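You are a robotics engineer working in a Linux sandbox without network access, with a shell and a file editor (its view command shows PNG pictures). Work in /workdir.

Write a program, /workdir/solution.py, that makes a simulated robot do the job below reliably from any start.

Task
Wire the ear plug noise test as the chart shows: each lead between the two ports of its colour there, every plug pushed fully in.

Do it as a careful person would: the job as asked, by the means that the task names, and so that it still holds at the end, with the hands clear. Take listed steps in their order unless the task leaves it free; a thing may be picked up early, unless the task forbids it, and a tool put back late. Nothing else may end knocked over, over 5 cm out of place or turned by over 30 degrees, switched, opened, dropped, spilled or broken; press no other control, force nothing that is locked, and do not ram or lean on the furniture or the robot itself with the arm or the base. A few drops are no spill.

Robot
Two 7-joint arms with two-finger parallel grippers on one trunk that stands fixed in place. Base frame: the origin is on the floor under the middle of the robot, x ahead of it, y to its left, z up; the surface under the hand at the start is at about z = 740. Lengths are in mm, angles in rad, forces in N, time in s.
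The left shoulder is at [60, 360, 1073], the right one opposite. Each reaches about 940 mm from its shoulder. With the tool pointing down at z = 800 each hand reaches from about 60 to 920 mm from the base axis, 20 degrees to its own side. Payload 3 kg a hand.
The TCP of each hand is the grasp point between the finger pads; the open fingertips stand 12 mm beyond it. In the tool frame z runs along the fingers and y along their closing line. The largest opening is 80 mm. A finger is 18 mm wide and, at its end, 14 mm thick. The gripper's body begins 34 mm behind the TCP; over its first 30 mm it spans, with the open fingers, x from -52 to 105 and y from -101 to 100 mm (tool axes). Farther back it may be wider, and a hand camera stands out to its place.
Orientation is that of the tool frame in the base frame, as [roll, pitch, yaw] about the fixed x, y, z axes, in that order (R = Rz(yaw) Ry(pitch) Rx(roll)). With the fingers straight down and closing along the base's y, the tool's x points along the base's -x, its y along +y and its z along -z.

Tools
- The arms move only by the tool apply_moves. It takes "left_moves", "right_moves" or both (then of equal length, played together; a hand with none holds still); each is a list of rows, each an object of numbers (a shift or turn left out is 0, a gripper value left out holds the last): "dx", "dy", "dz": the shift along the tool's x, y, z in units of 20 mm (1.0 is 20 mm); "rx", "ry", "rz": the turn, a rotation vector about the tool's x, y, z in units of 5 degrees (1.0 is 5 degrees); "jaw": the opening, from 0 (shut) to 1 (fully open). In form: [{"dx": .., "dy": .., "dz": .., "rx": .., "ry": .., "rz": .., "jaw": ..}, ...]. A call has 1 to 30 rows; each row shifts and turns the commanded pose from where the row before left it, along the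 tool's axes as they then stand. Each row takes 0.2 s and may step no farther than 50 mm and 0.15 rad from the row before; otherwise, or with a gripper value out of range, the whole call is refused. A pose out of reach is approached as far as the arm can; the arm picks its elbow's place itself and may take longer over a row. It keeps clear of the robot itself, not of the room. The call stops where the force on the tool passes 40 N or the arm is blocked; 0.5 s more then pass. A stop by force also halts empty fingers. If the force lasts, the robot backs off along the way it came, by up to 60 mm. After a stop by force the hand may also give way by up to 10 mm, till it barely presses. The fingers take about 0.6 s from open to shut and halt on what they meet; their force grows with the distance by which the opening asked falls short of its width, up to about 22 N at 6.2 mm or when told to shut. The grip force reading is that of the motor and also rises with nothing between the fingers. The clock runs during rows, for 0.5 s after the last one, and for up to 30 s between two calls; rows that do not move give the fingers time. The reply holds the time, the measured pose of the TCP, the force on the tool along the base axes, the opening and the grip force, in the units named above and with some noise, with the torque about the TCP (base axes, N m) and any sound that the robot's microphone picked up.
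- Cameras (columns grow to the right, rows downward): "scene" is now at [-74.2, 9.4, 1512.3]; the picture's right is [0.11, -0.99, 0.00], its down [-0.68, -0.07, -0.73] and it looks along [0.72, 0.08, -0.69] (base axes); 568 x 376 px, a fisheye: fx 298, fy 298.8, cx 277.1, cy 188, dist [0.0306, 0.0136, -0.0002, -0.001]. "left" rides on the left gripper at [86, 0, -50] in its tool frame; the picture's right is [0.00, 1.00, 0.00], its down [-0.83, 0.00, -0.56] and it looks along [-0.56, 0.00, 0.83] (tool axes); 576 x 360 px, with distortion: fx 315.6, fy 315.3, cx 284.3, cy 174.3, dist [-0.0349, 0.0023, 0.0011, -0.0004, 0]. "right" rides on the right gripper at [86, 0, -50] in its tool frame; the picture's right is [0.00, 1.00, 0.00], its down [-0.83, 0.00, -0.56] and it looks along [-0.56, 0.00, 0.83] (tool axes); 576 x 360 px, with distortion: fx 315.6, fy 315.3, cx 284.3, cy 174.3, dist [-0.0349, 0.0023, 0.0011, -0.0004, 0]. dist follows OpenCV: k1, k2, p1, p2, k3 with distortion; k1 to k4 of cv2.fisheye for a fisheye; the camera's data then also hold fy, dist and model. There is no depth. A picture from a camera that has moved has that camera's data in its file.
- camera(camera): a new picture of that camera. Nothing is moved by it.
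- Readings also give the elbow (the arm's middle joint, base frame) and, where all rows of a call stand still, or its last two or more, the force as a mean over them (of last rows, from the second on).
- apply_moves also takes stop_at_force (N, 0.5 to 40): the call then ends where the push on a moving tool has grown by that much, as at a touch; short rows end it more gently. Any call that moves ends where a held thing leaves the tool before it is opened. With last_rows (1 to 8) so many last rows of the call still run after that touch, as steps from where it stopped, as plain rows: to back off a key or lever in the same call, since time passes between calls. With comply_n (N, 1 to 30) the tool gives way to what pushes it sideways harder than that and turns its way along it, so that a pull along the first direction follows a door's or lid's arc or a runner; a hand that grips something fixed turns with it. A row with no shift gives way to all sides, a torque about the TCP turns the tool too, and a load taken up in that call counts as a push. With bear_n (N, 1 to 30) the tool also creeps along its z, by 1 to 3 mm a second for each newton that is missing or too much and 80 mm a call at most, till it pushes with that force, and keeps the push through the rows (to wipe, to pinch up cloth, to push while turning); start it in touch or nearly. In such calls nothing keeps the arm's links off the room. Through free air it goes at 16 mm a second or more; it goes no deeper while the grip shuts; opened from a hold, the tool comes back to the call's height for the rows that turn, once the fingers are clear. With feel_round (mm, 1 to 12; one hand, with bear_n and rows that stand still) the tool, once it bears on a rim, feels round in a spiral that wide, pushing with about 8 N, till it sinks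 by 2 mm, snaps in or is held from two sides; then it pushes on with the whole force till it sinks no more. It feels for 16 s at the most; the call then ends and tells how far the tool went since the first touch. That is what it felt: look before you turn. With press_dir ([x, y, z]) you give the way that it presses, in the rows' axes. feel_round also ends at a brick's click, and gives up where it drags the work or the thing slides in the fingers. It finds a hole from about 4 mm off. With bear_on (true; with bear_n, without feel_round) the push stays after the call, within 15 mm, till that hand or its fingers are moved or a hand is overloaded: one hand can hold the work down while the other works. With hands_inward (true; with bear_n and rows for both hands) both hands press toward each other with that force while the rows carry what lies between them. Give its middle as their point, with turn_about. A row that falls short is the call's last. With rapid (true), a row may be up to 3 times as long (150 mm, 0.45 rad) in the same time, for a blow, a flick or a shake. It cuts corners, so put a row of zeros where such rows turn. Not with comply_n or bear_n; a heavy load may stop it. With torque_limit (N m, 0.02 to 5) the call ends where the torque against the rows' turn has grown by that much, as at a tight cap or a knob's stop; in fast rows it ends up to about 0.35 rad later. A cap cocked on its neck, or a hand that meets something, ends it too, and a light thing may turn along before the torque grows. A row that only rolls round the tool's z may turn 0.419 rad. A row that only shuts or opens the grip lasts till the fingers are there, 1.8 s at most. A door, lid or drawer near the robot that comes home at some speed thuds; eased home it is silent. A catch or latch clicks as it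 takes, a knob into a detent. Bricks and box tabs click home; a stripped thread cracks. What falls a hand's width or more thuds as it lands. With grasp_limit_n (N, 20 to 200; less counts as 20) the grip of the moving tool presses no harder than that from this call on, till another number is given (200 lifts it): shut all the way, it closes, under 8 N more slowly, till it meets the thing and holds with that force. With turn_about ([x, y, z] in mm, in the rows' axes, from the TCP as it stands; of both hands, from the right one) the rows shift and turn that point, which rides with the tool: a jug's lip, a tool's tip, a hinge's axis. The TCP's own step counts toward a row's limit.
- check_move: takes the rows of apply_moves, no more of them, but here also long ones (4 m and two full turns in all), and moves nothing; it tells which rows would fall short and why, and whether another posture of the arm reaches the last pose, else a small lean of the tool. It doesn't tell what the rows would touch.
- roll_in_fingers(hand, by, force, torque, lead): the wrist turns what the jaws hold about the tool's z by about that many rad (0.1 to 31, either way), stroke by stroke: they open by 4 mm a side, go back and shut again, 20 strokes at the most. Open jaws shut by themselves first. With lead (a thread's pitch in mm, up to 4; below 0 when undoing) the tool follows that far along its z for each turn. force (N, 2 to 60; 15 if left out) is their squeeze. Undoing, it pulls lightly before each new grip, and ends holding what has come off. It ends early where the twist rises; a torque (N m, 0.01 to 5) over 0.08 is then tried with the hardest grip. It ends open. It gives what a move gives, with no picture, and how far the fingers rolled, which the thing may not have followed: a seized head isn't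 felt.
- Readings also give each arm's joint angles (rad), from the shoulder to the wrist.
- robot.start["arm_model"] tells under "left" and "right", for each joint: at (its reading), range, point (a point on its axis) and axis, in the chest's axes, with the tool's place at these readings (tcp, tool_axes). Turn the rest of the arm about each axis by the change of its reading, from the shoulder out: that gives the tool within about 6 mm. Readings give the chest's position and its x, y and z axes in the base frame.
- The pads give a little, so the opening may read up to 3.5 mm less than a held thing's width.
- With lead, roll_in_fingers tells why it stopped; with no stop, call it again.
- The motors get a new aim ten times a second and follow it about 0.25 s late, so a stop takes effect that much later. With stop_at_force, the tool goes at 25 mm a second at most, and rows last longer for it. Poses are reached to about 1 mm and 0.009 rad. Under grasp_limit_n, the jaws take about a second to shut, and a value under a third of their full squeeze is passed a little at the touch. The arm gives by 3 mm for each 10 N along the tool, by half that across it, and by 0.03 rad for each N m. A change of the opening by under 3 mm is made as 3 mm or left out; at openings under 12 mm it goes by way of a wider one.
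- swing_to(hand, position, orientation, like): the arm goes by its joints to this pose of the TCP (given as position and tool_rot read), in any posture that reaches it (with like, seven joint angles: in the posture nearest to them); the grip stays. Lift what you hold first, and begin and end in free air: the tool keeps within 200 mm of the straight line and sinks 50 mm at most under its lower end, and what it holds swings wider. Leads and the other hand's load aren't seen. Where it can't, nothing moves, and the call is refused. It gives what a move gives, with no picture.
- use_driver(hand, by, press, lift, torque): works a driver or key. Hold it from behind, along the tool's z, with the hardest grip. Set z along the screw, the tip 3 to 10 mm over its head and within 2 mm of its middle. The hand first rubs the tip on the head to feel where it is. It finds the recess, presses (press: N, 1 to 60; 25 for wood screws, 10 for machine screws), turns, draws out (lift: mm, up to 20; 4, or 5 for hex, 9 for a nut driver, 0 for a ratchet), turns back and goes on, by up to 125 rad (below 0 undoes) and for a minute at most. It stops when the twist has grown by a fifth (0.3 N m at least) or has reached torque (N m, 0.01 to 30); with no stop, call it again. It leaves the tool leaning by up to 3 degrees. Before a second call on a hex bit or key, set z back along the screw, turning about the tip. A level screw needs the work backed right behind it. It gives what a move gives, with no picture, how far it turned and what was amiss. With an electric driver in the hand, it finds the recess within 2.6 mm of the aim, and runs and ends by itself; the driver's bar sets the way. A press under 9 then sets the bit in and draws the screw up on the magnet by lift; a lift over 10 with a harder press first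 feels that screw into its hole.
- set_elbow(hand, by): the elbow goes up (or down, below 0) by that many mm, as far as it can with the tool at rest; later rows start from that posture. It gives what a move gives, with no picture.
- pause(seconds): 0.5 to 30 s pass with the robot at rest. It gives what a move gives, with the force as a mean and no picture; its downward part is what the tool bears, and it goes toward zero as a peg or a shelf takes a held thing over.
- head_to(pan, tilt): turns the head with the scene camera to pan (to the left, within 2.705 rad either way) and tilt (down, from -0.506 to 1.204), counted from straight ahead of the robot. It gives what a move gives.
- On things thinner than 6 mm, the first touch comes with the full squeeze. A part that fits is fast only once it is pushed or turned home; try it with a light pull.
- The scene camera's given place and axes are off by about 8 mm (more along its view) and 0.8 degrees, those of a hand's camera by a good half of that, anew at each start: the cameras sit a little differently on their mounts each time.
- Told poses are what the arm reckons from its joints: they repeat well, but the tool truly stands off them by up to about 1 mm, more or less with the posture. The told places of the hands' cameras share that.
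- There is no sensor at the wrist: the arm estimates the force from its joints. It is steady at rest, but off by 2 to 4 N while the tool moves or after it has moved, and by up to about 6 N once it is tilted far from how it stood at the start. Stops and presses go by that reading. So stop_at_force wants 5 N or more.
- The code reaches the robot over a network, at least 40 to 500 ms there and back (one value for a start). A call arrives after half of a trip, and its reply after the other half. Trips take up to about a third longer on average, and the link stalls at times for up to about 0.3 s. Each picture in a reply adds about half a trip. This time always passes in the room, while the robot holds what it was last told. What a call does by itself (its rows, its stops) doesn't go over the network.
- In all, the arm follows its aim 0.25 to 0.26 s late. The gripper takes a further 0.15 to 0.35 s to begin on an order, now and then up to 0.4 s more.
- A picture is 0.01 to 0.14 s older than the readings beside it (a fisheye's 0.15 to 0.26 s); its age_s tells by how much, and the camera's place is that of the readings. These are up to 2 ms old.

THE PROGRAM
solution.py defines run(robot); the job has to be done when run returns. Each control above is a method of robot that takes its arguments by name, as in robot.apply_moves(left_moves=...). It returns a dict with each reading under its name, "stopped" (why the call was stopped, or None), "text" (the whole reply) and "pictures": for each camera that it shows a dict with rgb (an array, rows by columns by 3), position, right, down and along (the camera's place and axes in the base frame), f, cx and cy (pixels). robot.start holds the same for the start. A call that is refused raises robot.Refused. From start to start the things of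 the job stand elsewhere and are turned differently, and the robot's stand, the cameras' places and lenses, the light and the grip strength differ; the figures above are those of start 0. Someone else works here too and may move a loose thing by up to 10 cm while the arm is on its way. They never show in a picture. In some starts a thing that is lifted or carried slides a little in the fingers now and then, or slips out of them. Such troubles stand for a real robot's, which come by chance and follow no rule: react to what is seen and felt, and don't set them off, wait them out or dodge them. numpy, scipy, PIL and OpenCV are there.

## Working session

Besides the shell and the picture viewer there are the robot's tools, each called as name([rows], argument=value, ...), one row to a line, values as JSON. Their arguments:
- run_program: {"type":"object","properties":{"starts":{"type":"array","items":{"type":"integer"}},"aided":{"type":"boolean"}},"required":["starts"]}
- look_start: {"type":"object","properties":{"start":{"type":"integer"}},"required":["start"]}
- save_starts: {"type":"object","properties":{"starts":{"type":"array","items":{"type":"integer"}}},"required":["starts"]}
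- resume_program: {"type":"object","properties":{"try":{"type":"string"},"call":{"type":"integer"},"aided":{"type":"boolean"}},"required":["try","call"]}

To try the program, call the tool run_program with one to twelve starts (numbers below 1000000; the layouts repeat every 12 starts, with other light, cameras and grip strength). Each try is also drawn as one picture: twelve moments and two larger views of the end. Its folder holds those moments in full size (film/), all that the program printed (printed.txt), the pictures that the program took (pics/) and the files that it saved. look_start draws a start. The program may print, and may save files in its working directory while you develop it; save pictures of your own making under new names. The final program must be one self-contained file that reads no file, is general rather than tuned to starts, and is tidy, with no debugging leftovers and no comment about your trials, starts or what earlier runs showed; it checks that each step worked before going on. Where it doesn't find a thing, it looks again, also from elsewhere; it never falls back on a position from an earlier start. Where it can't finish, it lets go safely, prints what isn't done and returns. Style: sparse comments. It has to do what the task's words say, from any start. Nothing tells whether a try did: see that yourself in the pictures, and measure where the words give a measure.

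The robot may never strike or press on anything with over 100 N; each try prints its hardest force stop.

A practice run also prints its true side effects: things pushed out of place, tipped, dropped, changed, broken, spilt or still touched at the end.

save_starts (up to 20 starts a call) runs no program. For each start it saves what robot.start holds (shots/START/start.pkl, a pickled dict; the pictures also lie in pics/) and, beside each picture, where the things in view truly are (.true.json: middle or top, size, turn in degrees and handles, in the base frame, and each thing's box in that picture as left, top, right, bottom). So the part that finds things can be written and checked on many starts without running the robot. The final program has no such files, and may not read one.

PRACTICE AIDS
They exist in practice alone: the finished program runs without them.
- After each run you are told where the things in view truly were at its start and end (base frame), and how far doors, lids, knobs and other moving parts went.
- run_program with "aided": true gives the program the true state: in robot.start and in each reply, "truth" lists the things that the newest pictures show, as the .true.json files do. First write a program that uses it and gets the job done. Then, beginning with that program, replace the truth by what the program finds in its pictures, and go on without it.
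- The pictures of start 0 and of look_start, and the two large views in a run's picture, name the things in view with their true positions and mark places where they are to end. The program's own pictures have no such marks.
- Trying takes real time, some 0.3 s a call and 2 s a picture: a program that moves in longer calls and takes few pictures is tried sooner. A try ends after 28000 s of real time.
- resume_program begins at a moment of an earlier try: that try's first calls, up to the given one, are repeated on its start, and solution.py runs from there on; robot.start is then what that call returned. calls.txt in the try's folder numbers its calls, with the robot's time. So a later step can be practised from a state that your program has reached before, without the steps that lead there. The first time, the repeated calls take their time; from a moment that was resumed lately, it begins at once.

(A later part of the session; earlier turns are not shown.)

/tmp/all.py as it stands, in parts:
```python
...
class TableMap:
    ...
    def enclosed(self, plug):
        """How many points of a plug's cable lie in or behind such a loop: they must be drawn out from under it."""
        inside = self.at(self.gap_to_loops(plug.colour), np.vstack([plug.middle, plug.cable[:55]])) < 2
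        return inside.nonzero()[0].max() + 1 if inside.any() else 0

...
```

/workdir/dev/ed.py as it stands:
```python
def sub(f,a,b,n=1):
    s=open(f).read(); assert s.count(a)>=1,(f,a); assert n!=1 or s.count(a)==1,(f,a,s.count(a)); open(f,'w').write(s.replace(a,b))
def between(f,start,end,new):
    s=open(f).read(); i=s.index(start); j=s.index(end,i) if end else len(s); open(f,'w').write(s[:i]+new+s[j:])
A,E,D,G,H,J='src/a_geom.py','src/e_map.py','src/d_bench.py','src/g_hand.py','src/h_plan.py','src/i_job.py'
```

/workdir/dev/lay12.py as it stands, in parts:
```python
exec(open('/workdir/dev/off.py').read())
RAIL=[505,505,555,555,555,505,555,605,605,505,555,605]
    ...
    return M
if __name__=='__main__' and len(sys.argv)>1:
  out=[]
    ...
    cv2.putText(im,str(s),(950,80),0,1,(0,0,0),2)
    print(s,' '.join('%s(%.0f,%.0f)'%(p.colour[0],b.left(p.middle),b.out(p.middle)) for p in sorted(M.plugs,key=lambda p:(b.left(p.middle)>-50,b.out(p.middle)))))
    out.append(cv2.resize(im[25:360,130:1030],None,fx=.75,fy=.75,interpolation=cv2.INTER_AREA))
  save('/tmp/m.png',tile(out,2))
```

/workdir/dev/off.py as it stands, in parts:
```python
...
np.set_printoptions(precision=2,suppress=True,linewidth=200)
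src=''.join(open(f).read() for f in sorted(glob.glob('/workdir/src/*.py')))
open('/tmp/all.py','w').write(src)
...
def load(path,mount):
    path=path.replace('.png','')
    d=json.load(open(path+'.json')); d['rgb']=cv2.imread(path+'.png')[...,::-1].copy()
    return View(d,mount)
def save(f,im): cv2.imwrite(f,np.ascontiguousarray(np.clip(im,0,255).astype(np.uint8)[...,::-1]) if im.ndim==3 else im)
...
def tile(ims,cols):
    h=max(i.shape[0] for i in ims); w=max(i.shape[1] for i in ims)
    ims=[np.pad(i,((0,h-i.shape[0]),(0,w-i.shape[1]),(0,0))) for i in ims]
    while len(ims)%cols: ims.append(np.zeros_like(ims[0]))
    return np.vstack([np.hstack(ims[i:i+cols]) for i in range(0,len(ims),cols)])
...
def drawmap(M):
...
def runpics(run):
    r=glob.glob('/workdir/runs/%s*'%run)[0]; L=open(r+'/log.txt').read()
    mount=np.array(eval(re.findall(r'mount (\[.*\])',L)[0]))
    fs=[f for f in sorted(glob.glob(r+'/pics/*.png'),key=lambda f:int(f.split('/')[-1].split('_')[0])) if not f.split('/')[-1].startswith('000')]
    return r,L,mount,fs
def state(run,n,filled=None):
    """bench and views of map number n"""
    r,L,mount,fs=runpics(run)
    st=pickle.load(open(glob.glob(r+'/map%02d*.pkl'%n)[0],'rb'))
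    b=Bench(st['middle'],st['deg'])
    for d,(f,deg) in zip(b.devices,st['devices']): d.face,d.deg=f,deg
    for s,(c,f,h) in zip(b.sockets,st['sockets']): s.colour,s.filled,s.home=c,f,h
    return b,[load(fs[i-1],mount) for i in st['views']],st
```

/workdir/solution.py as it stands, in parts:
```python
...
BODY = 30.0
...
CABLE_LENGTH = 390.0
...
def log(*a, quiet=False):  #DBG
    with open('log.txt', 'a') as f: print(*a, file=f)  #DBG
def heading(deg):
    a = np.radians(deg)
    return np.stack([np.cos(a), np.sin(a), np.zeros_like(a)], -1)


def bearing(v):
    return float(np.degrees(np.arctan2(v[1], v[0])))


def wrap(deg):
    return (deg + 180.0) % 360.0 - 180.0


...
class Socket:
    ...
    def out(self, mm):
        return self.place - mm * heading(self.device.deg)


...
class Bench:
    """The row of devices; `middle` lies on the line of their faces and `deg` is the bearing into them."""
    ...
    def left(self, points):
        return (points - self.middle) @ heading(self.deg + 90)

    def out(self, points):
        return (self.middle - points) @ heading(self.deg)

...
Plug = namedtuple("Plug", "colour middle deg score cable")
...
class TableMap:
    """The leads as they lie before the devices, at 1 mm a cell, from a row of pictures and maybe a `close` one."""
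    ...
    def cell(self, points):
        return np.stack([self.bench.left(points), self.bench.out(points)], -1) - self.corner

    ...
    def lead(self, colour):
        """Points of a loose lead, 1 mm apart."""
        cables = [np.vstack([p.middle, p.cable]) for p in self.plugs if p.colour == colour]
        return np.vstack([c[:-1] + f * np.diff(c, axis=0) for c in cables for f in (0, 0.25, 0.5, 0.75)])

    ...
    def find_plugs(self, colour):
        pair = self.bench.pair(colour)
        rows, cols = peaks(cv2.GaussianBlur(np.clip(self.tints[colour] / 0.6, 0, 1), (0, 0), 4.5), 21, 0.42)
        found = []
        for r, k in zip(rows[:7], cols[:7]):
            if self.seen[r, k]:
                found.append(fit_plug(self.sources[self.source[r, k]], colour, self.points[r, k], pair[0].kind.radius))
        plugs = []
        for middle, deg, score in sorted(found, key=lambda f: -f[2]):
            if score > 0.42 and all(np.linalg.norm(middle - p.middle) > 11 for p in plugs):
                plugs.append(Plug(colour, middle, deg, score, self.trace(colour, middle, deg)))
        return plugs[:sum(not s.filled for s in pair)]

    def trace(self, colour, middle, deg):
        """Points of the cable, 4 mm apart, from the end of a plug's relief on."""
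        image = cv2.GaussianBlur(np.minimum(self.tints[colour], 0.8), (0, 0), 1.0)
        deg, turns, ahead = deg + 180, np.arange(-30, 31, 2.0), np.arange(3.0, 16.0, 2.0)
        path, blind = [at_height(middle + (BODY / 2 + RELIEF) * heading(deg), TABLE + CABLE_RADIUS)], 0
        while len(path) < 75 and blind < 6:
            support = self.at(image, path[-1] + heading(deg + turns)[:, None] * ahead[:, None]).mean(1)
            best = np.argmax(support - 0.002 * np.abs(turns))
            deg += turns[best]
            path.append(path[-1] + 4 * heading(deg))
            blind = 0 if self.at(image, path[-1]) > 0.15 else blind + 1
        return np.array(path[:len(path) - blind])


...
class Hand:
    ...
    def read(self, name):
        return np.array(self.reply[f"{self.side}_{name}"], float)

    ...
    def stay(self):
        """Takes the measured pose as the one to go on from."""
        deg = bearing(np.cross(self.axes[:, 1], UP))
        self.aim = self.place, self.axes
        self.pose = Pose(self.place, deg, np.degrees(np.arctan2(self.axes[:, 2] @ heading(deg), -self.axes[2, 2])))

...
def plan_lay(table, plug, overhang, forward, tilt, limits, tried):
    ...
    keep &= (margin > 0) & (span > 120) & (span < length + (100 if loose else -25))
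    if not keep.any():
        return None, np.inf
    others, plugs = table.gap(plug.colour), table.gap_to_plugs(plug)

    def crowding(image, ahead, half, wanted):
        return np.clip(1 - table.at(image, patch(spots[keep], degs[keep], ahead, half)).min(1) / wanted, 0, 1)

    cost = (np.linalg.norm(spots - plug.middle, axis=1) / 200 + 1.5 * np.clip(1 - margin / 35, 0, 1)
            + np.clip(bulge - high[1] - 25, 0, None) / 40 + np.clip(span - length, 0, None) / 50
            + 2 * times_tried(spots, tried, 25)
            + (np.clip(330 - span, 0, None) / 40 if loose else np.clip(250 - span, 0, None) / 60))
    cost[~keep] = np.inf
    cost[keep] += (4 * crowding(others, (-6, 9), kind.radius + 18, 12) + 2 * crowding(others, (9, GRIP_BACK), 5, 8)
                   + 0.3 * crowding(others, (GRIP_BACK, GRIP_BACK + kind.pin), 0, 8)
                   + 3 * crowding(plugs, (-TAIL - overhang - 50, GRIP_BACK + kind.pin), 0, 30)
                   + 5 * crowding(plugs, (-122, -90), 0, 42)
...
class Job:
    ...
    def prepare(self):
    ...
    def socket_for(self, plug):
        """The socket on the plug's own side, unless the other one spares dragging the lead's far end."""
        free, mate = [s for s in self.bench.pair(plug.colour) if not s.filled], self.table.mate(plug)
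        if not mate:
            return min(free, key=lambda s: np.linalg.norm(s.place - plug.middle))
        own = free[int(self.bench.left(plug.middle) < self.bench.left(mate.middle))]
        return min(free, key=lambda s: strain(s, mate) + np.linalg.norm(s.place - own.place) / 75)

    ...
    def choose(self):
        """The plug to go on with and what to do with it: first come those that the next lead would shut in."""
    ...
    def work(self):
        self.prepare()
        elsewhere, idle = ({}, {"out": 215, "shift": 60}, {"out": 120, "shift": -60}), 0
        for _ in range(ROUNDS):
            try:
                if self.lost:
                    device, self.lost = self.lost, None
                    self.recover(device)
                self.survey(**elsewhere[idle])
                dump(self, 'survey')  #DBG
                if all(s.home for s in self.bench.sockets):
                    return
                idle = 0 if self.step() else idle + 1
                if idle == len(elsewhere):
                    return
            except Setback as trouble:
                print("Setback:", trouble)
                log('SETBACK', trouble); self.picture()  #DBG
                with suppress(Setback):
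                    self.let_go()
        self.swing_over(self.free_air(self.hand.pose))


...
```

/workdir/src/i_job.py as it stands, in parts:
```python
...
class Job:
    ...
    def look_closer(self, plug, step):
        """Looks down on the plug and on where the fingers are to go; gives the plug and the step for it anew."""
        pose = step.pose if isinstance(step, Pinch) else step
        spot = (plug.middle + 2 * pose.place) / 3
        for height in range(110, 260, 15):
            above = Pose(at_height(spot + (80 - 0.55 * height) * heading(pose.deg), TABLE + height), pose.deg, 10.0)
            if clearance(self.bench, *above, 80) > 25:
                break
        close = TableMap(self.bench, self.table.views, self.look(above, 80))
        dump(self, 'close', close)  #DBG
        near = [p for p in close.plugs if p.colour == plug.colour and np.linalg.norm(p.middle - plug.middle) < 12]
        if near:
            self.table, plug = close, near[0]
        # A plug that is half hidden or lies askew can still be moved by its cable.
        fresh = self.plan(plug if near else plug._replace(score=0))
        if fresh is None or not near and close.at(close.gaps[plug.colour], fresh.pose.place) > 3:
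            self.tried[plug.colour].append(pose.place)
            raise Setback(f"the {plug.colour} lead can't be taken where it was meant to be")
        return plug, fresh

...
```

```bash
cd /workdir && python3 - <<'EOF'
exec(open('dev/ed.py').read())
sub(E,'''        return plugs[:sum(not s.filled for s in pair)]
''','''        seated = [s for s in pair if s.filled]
        if len(plugs) + len(seated) == 1:
            # A plug that doesn't show is taken to be at the end of the cable, with a score of 0.
            cable = (plugs[0].cable if plugs else self.trace(colour, seated[0].out(BODY / 2), seated[0].device.deg))[::-1]
            if len(cable) > 50:
                plugs.append(Plug(colour, cable[3], bearing(cable[3] - cable[10]), 0, cable[10:]))
        return plugs[:len(pair) - len(seated)]
''')
sub(E,"while len(path) < 75 and blind < 6:","while len(path) < CABLE_LENGTH / 4 and blind < 6:")
sub(E,"        cables = [np.vstack([p.middle, p.cable]) for p","        cables = [np.vstack([p.middle, p.cable[:75]]) for p")
sub(J,'''        near = [p for p in close.plugs if p.colour == plug.colour and np.linalg.norm(p.middle - plug.middle) < 12]
''','''        near = [p for p in close.plugs if p.colour == plug.colour and p.score
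                and np.linalg.norm(p.middle - plug.middle) < (12 if plug.score else 60)]
''')
sub(H,"1.5 * np.clip(1 - margin / 35, 0, 1)","2.5 * np.clip(1 - margin / 40, 0, 1) ** 1.5")
EOF
cat > dev/build.py <<'EOF'
import glob,sys,re,pickle
import numpy as np
src=''.join(open(f).read() for f in sorted(glob.glob('/workdir/src/*.py')))
if 'final' in sys.argv: src=''.join(l for l in src.splitlines(True) if '#DBG' not in l)
if 'resume' in sys.argv:
    run,n=sys.argv[2],int(sys.argv[3]); r=glob.glob('/workdir/runs/%s*'%run)[0]
    st=pickle.load(open(glob.glob(r+'/map%02d*.pkl'%n)[0],'rb'))
    mount=st.get('mount'); mount=eval(re.findall(r'mount (\[.*\])',open(r+'/log.txt').read())[-1]) if mount is None else mount.tolist()
    fs=[f for f in sorted(glob.glob(r+'/pics/*.png'),key=lambda f:int(f.split('/')[-1].split('_')[0])) if not f.split('/')[-1].startswith('000')]
    print('resume',r.split('/')[-1],'at call',fs[st['views'][2]-1].split('/')[-1])
    src=src.replace('        self.prepare()\n','        restore(self)\n')+'''
def restore(job):
    job.mount[:] = %r; b = job.bench = Bench(np.array(%r), %r); job.hand.stay()
    for d, (f, deg) in zip(b.devices, %r): d.face, d.deg = np.array(f), deg
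    for s, (c, f, h) in zip(b.sockets, %r): s.colour, s.filled, s.home = c, f, h
    job.limits = tuple(np.array(x) for x in %r)
'''%(mount,st['middle'].tolist(),float(st['deg']),[(f.tolist(),float(d)) for f,d in st['devices']],[(c,bool(f),bool(h)) for c,f,h in st['sockets']],[x.tolist() for x in st['limits']])
compile(src,'solution.py','exec')
open('/workdir/solution.py','w').write(src); print(len(src.splitlines()),'lines')
EOF
cat > dev/t31.py <<'EOF'
# what would the job choose at these maps?  t31.py run n n ...
exec(open('/workdir/dev/off.py').read())
import time
class H:
    def can_reach(self,p): return True
def job_at(run,n):
    b,views,st=state(run,n)
    M=TableMap(b,views[:3],views[3] if len(views)>3 else None)
    J=Job.__new__(Job); J.bench,J.table,J.hand,J.limits=b,M,H(),st['limits']
    J.failures,J.presses,J.tried=Counter(),Counter(),defaultdict(list); J.order=st.get('order',[st.get('wiring')])
    return J
def say(J,c):
    b=J.bench
    if c is None: return 'NONE'
    p,st=c; t='%s(%.0f,%.0f)'%(p.colour,b.left(p.middle),b.out(p.middle))
    if isinstance(st,Pinch):
        lay=st.lay; d=lay.deg+180*(not st.forward); q=lay.place+(st.overhang+25)*heading(d)
        return 'fetch %s over %d tilt %d cost %.1f %s to (%.0f,%.0f,%.0f)'%(t,st.overhang,st.pose.tilt,st.cost,'REGRIP'*bool(st.regrip),b.left(q),b.out(q),wrap(d-b.deg))
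    return 'grip %s -> %s'%(t,J.socket_for(p).name)
if __name__=='__main__':
  ims=[]
  for a in sys.argv[1:]:
    if '_' in a: run=a; continue
    t=time.time(); J=job_at(run,int(a)); c=J.choose(); b,M=J.bench,J.table
    print(run,a,' '.join('%s(%.0f,%.0f)%s%s'%(p.colour[0],b.left(p.middle),b.out(p.middle),'?'*(not p.score),'E%d'%M.enclosed(p) if M.enclosed(p) else '') for p in M.plugs),'|',''.join(k[0] for k in J.order),say(J,c),'%.1fs'%(time.time()-t))
    im=drawmap(M); I=lambda p: tuple(int(round(x)) for x in M.cell(p))
    for g in M.loops.values(): im[(g>0)&(g<1.5)]=(255,0,255)
    if c and isinstance(c[1],Pinch):
        st=c[1]; d=st.lay.deg+180*(not st.forward); q=st.lay.place+(st.overhang+25)*heading(d)
        cv2.circle(im,I(st.pose.place),8,(255,0,255),2); cv2.arrowedLine(im,I(q-25*heading(d)),I(q+25*heading(d)),(0,255,255),2)
    cv2.putText(im,run[4:]+' '+a,(150,330),0,0.7,(255,255,255),2); ims.append(im[:340,130:1000])
  save('/tmp/m.png',cv2.resize(tile(ims,2),None,fx=.8,fy=.8,interpolation=cv2.INTER_AREA))
EOF
python3 dev/t31.py 020_start45 7 11 13 35 37 45 020_start54 11 15 23 24 020_start49 23 25
```

```text
020_start45 7 r(-287,139) r(170,97) y(193,208) y(-266,199) g(289,166) g(-170,135) b(-194,170) | brgy fetch blue(-194,170) over -23 tilt 0 cost 1.3 REGRIP to (-41,68,-15) 2.7s
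020_start45 11 r(-287,139) r(169,97) y(192,208) y(-266,199) g(288,166) g(-170,135) | rgy fetch red(169,97) over -35 tilt 0 cost 1.1 REGRIP to (90,99,43) 2.1s
020_start45 13 r(202,90) y(192,208) y(-266,200) g(288,166) g(-170,135) | ryg fetch red(202,90) over -17 tilt 24 cost 1.2 REGRIP to (111,89,25) 2.2s
020_start45 35 y(-266,199) y(192,208) g(300,202) g(-7,78) | gy grip green(300,202) -> battery pack POWER 1.4s
020_start45 37 y(192,207) y(-267,199) g(196,176) | gy fetch green(196,176) over -32 tilt 0 cost 0.7 REGRIP to (171,160,70) 2.5s
020_start45 45 y(192,208) y(-267,199) g(61,192) | gy fetch green(61,192) over -23 tilt 0 cost 4.6 REGRIP to (52,105,29) 2.3s
020_start54 11 r(189,210) r(-251,96) y(315,167) y(-142,135) g(-230,138) g(-62,51) | rgy fetch red(-251,96) over -29 tilt 24 cost 1.1 REGRIP to (-243,185,-73) 2.7s
020_start54 15 r(189,211) r(-251,97) y(316,167) y(-142,134) g(87,98) | gry fetch red(-251,97) over 36 tilt 16 cost 3.9  to (-95,72,-6) 3.2s
020_start54 23 y(316,167) y(-142,134)E14 | y fetch yellow(-142,134) over 136 tilt 8 cost 6.6  to (-124,201,-94) 3.0s
020_start54 24 y(316,167) y(-80,137)?E1 | y fetch yellow(-80,137) over 72 tilt 8 cost 3.5  to (-21,85,-26) 2.9s
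020_start49 23 y(304,181) y(46,137) | y fetch yellow(46,137) over -20 tilt 0 cost 0.3 REGRIP to (-111,195,-66) 2.4s
020_start49 25 y(247,179) y(20,191) | y fetch yellow(20,191) over -32 tilt 0 cost 0.7 REGRIP to (-139,172,-51) 2.9s
```

View /tmp/m.png

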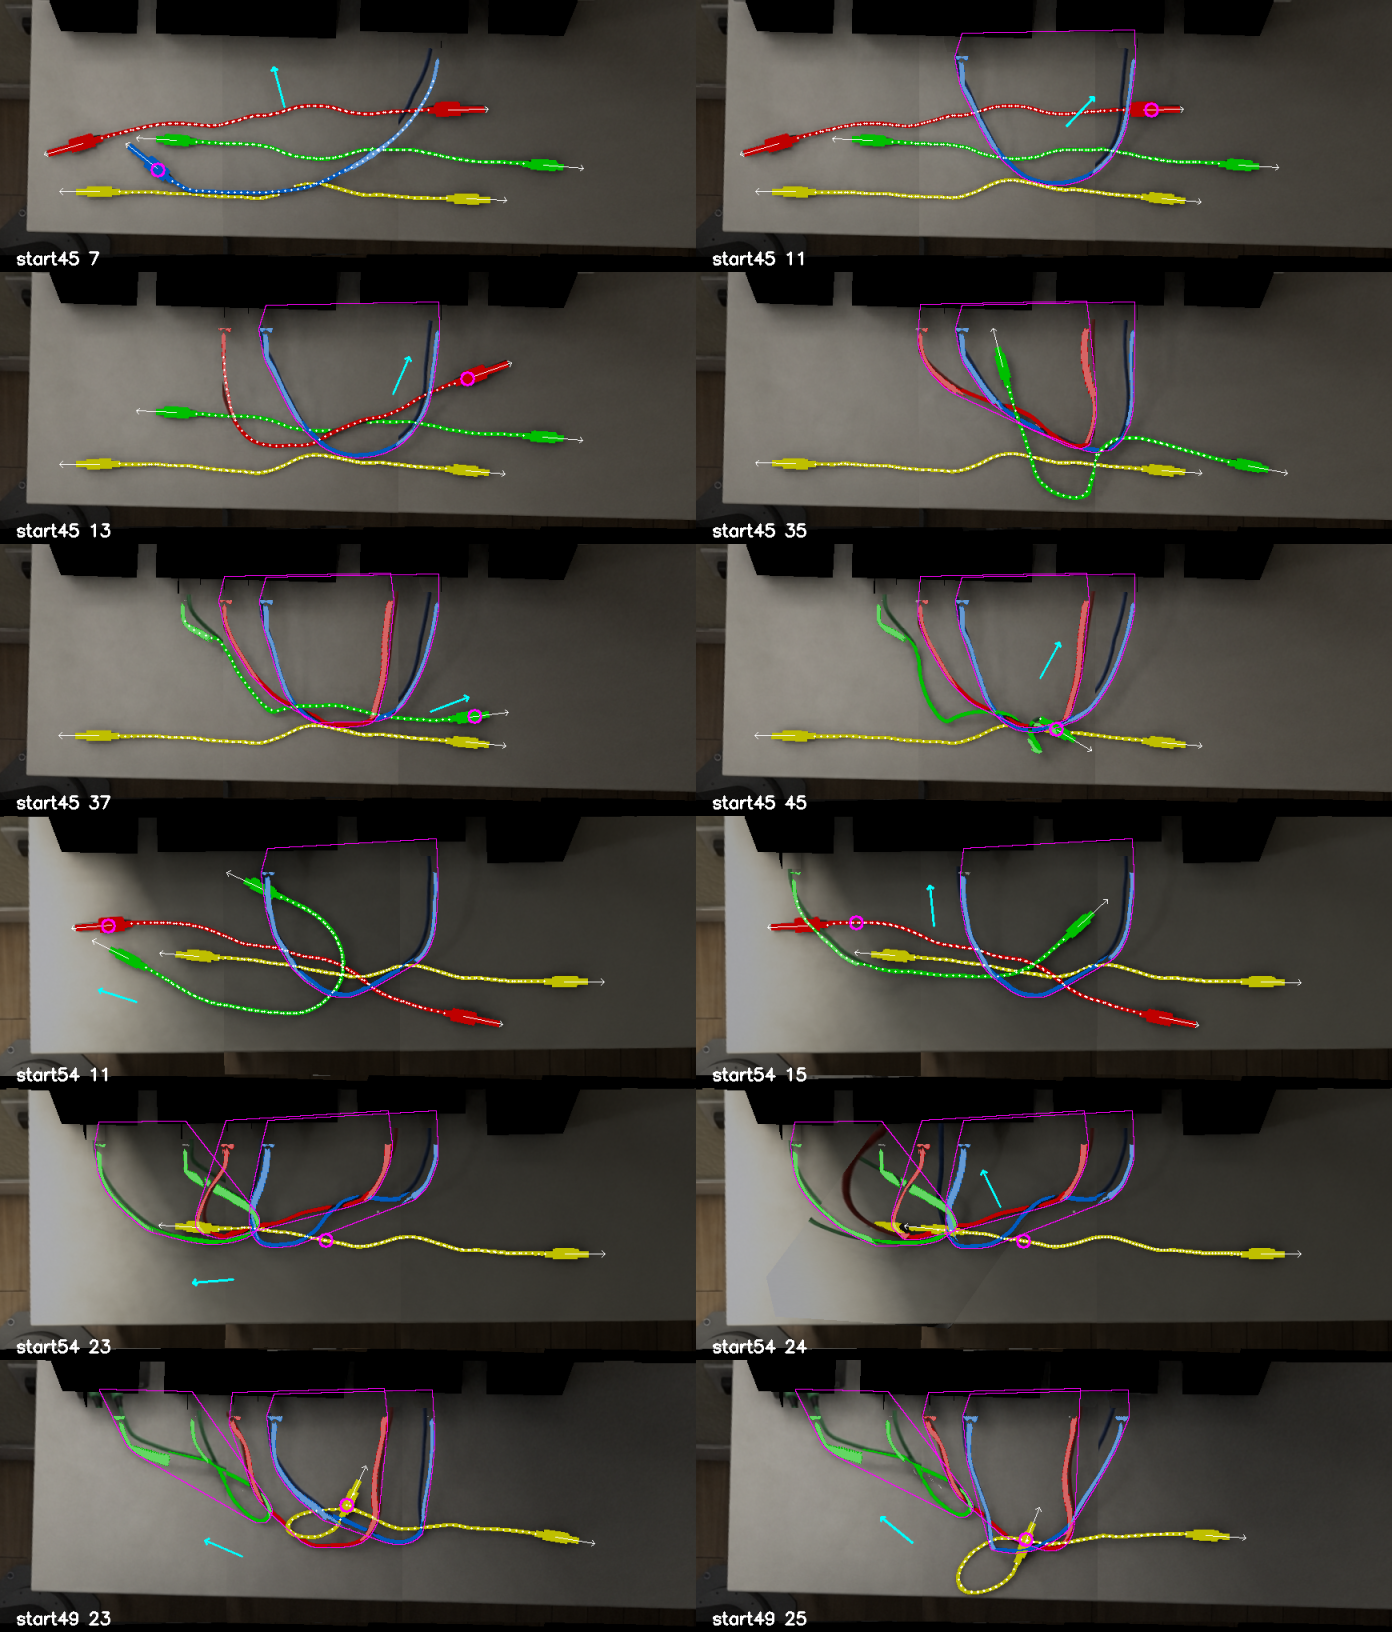

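```bash
cd /workdir && ls && wc -l src/*.py && cat dev/build.py
```

```text
dev
log.txt
old
pics
runs
shots
solution.py
src
start0
  157 src/a_geom.py
   48 src/b_sock.py
  100 src/c_row.py
   88 src/d_bench.py
  256 src/e_map.py
   18 src/f_chart.py
  184 src/g_hand.py
  206 src/h_plan.py
  615 src/i_job.py
 1672 total
import glob,sys,re,pickle
import numpy as np
src=''.join(open(f).read() for f in sorted(glob.glob('/workdir/src/*.py')))
if 'final' in sys.argv: src=''.join(l for l in src.splitlines(True) if '#DBG' not in l)
if 'resume' in sys.argv:
    run,n=sys.argv[2],int(sys.argv[3]); r=glob.glob('/workdir/runs/%s*'%run)[0]
    st=pickle.load(open(glob.glob(r+'/map%02d*.pkl'%n)[0],'rb'))
    mount=st.get('mount'); mount=eval(re.findall(r'mount (\[.*\])',open(r+'/log.txt').read())[-1]) if mount is None else mount.tolist()
    fs=[f for f in sorted(glob.glob(r+'/pics/*.png'),key=lambda f:int(f.split('/')[-1].split('_')[0])) if not f.split('/')[-1].startswith('000')]
    print('resume',r.split('/')[-1],'at call',fs[st['views'][2]-1].split('/')[-1])
    src=src.replace('        self.prepare()\n','        restore(self)\n')+'''
def restore(job):
    job.mount[:] = %r; b = job.bench = Bench(np.array(%r), %r); job.hand.stay()
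    for d, (f, deg) in zip(b.devices, %r): d.face, d.deg = np.array(f), deg
    for s, (c, f, h) in zip(b.sockets, %r): s.colour, s.filled, s.home = c, f, h
    job.limits = tuple(np.array(x) for x in %r)
'''%(mount,st['middle'].tolist(),float(st['deg']),[(f.tolist(),float(d)) for f,d in st['devices']],[(c,bool(f),bool(h)) for c,f,h in st['sockets']],[x.tolist() for x in st['limits']])
compile(src,'solution.py','exec')
open('/workdir/solution.py','w').write(src); print(len(src.splitlines()),'lines')
```

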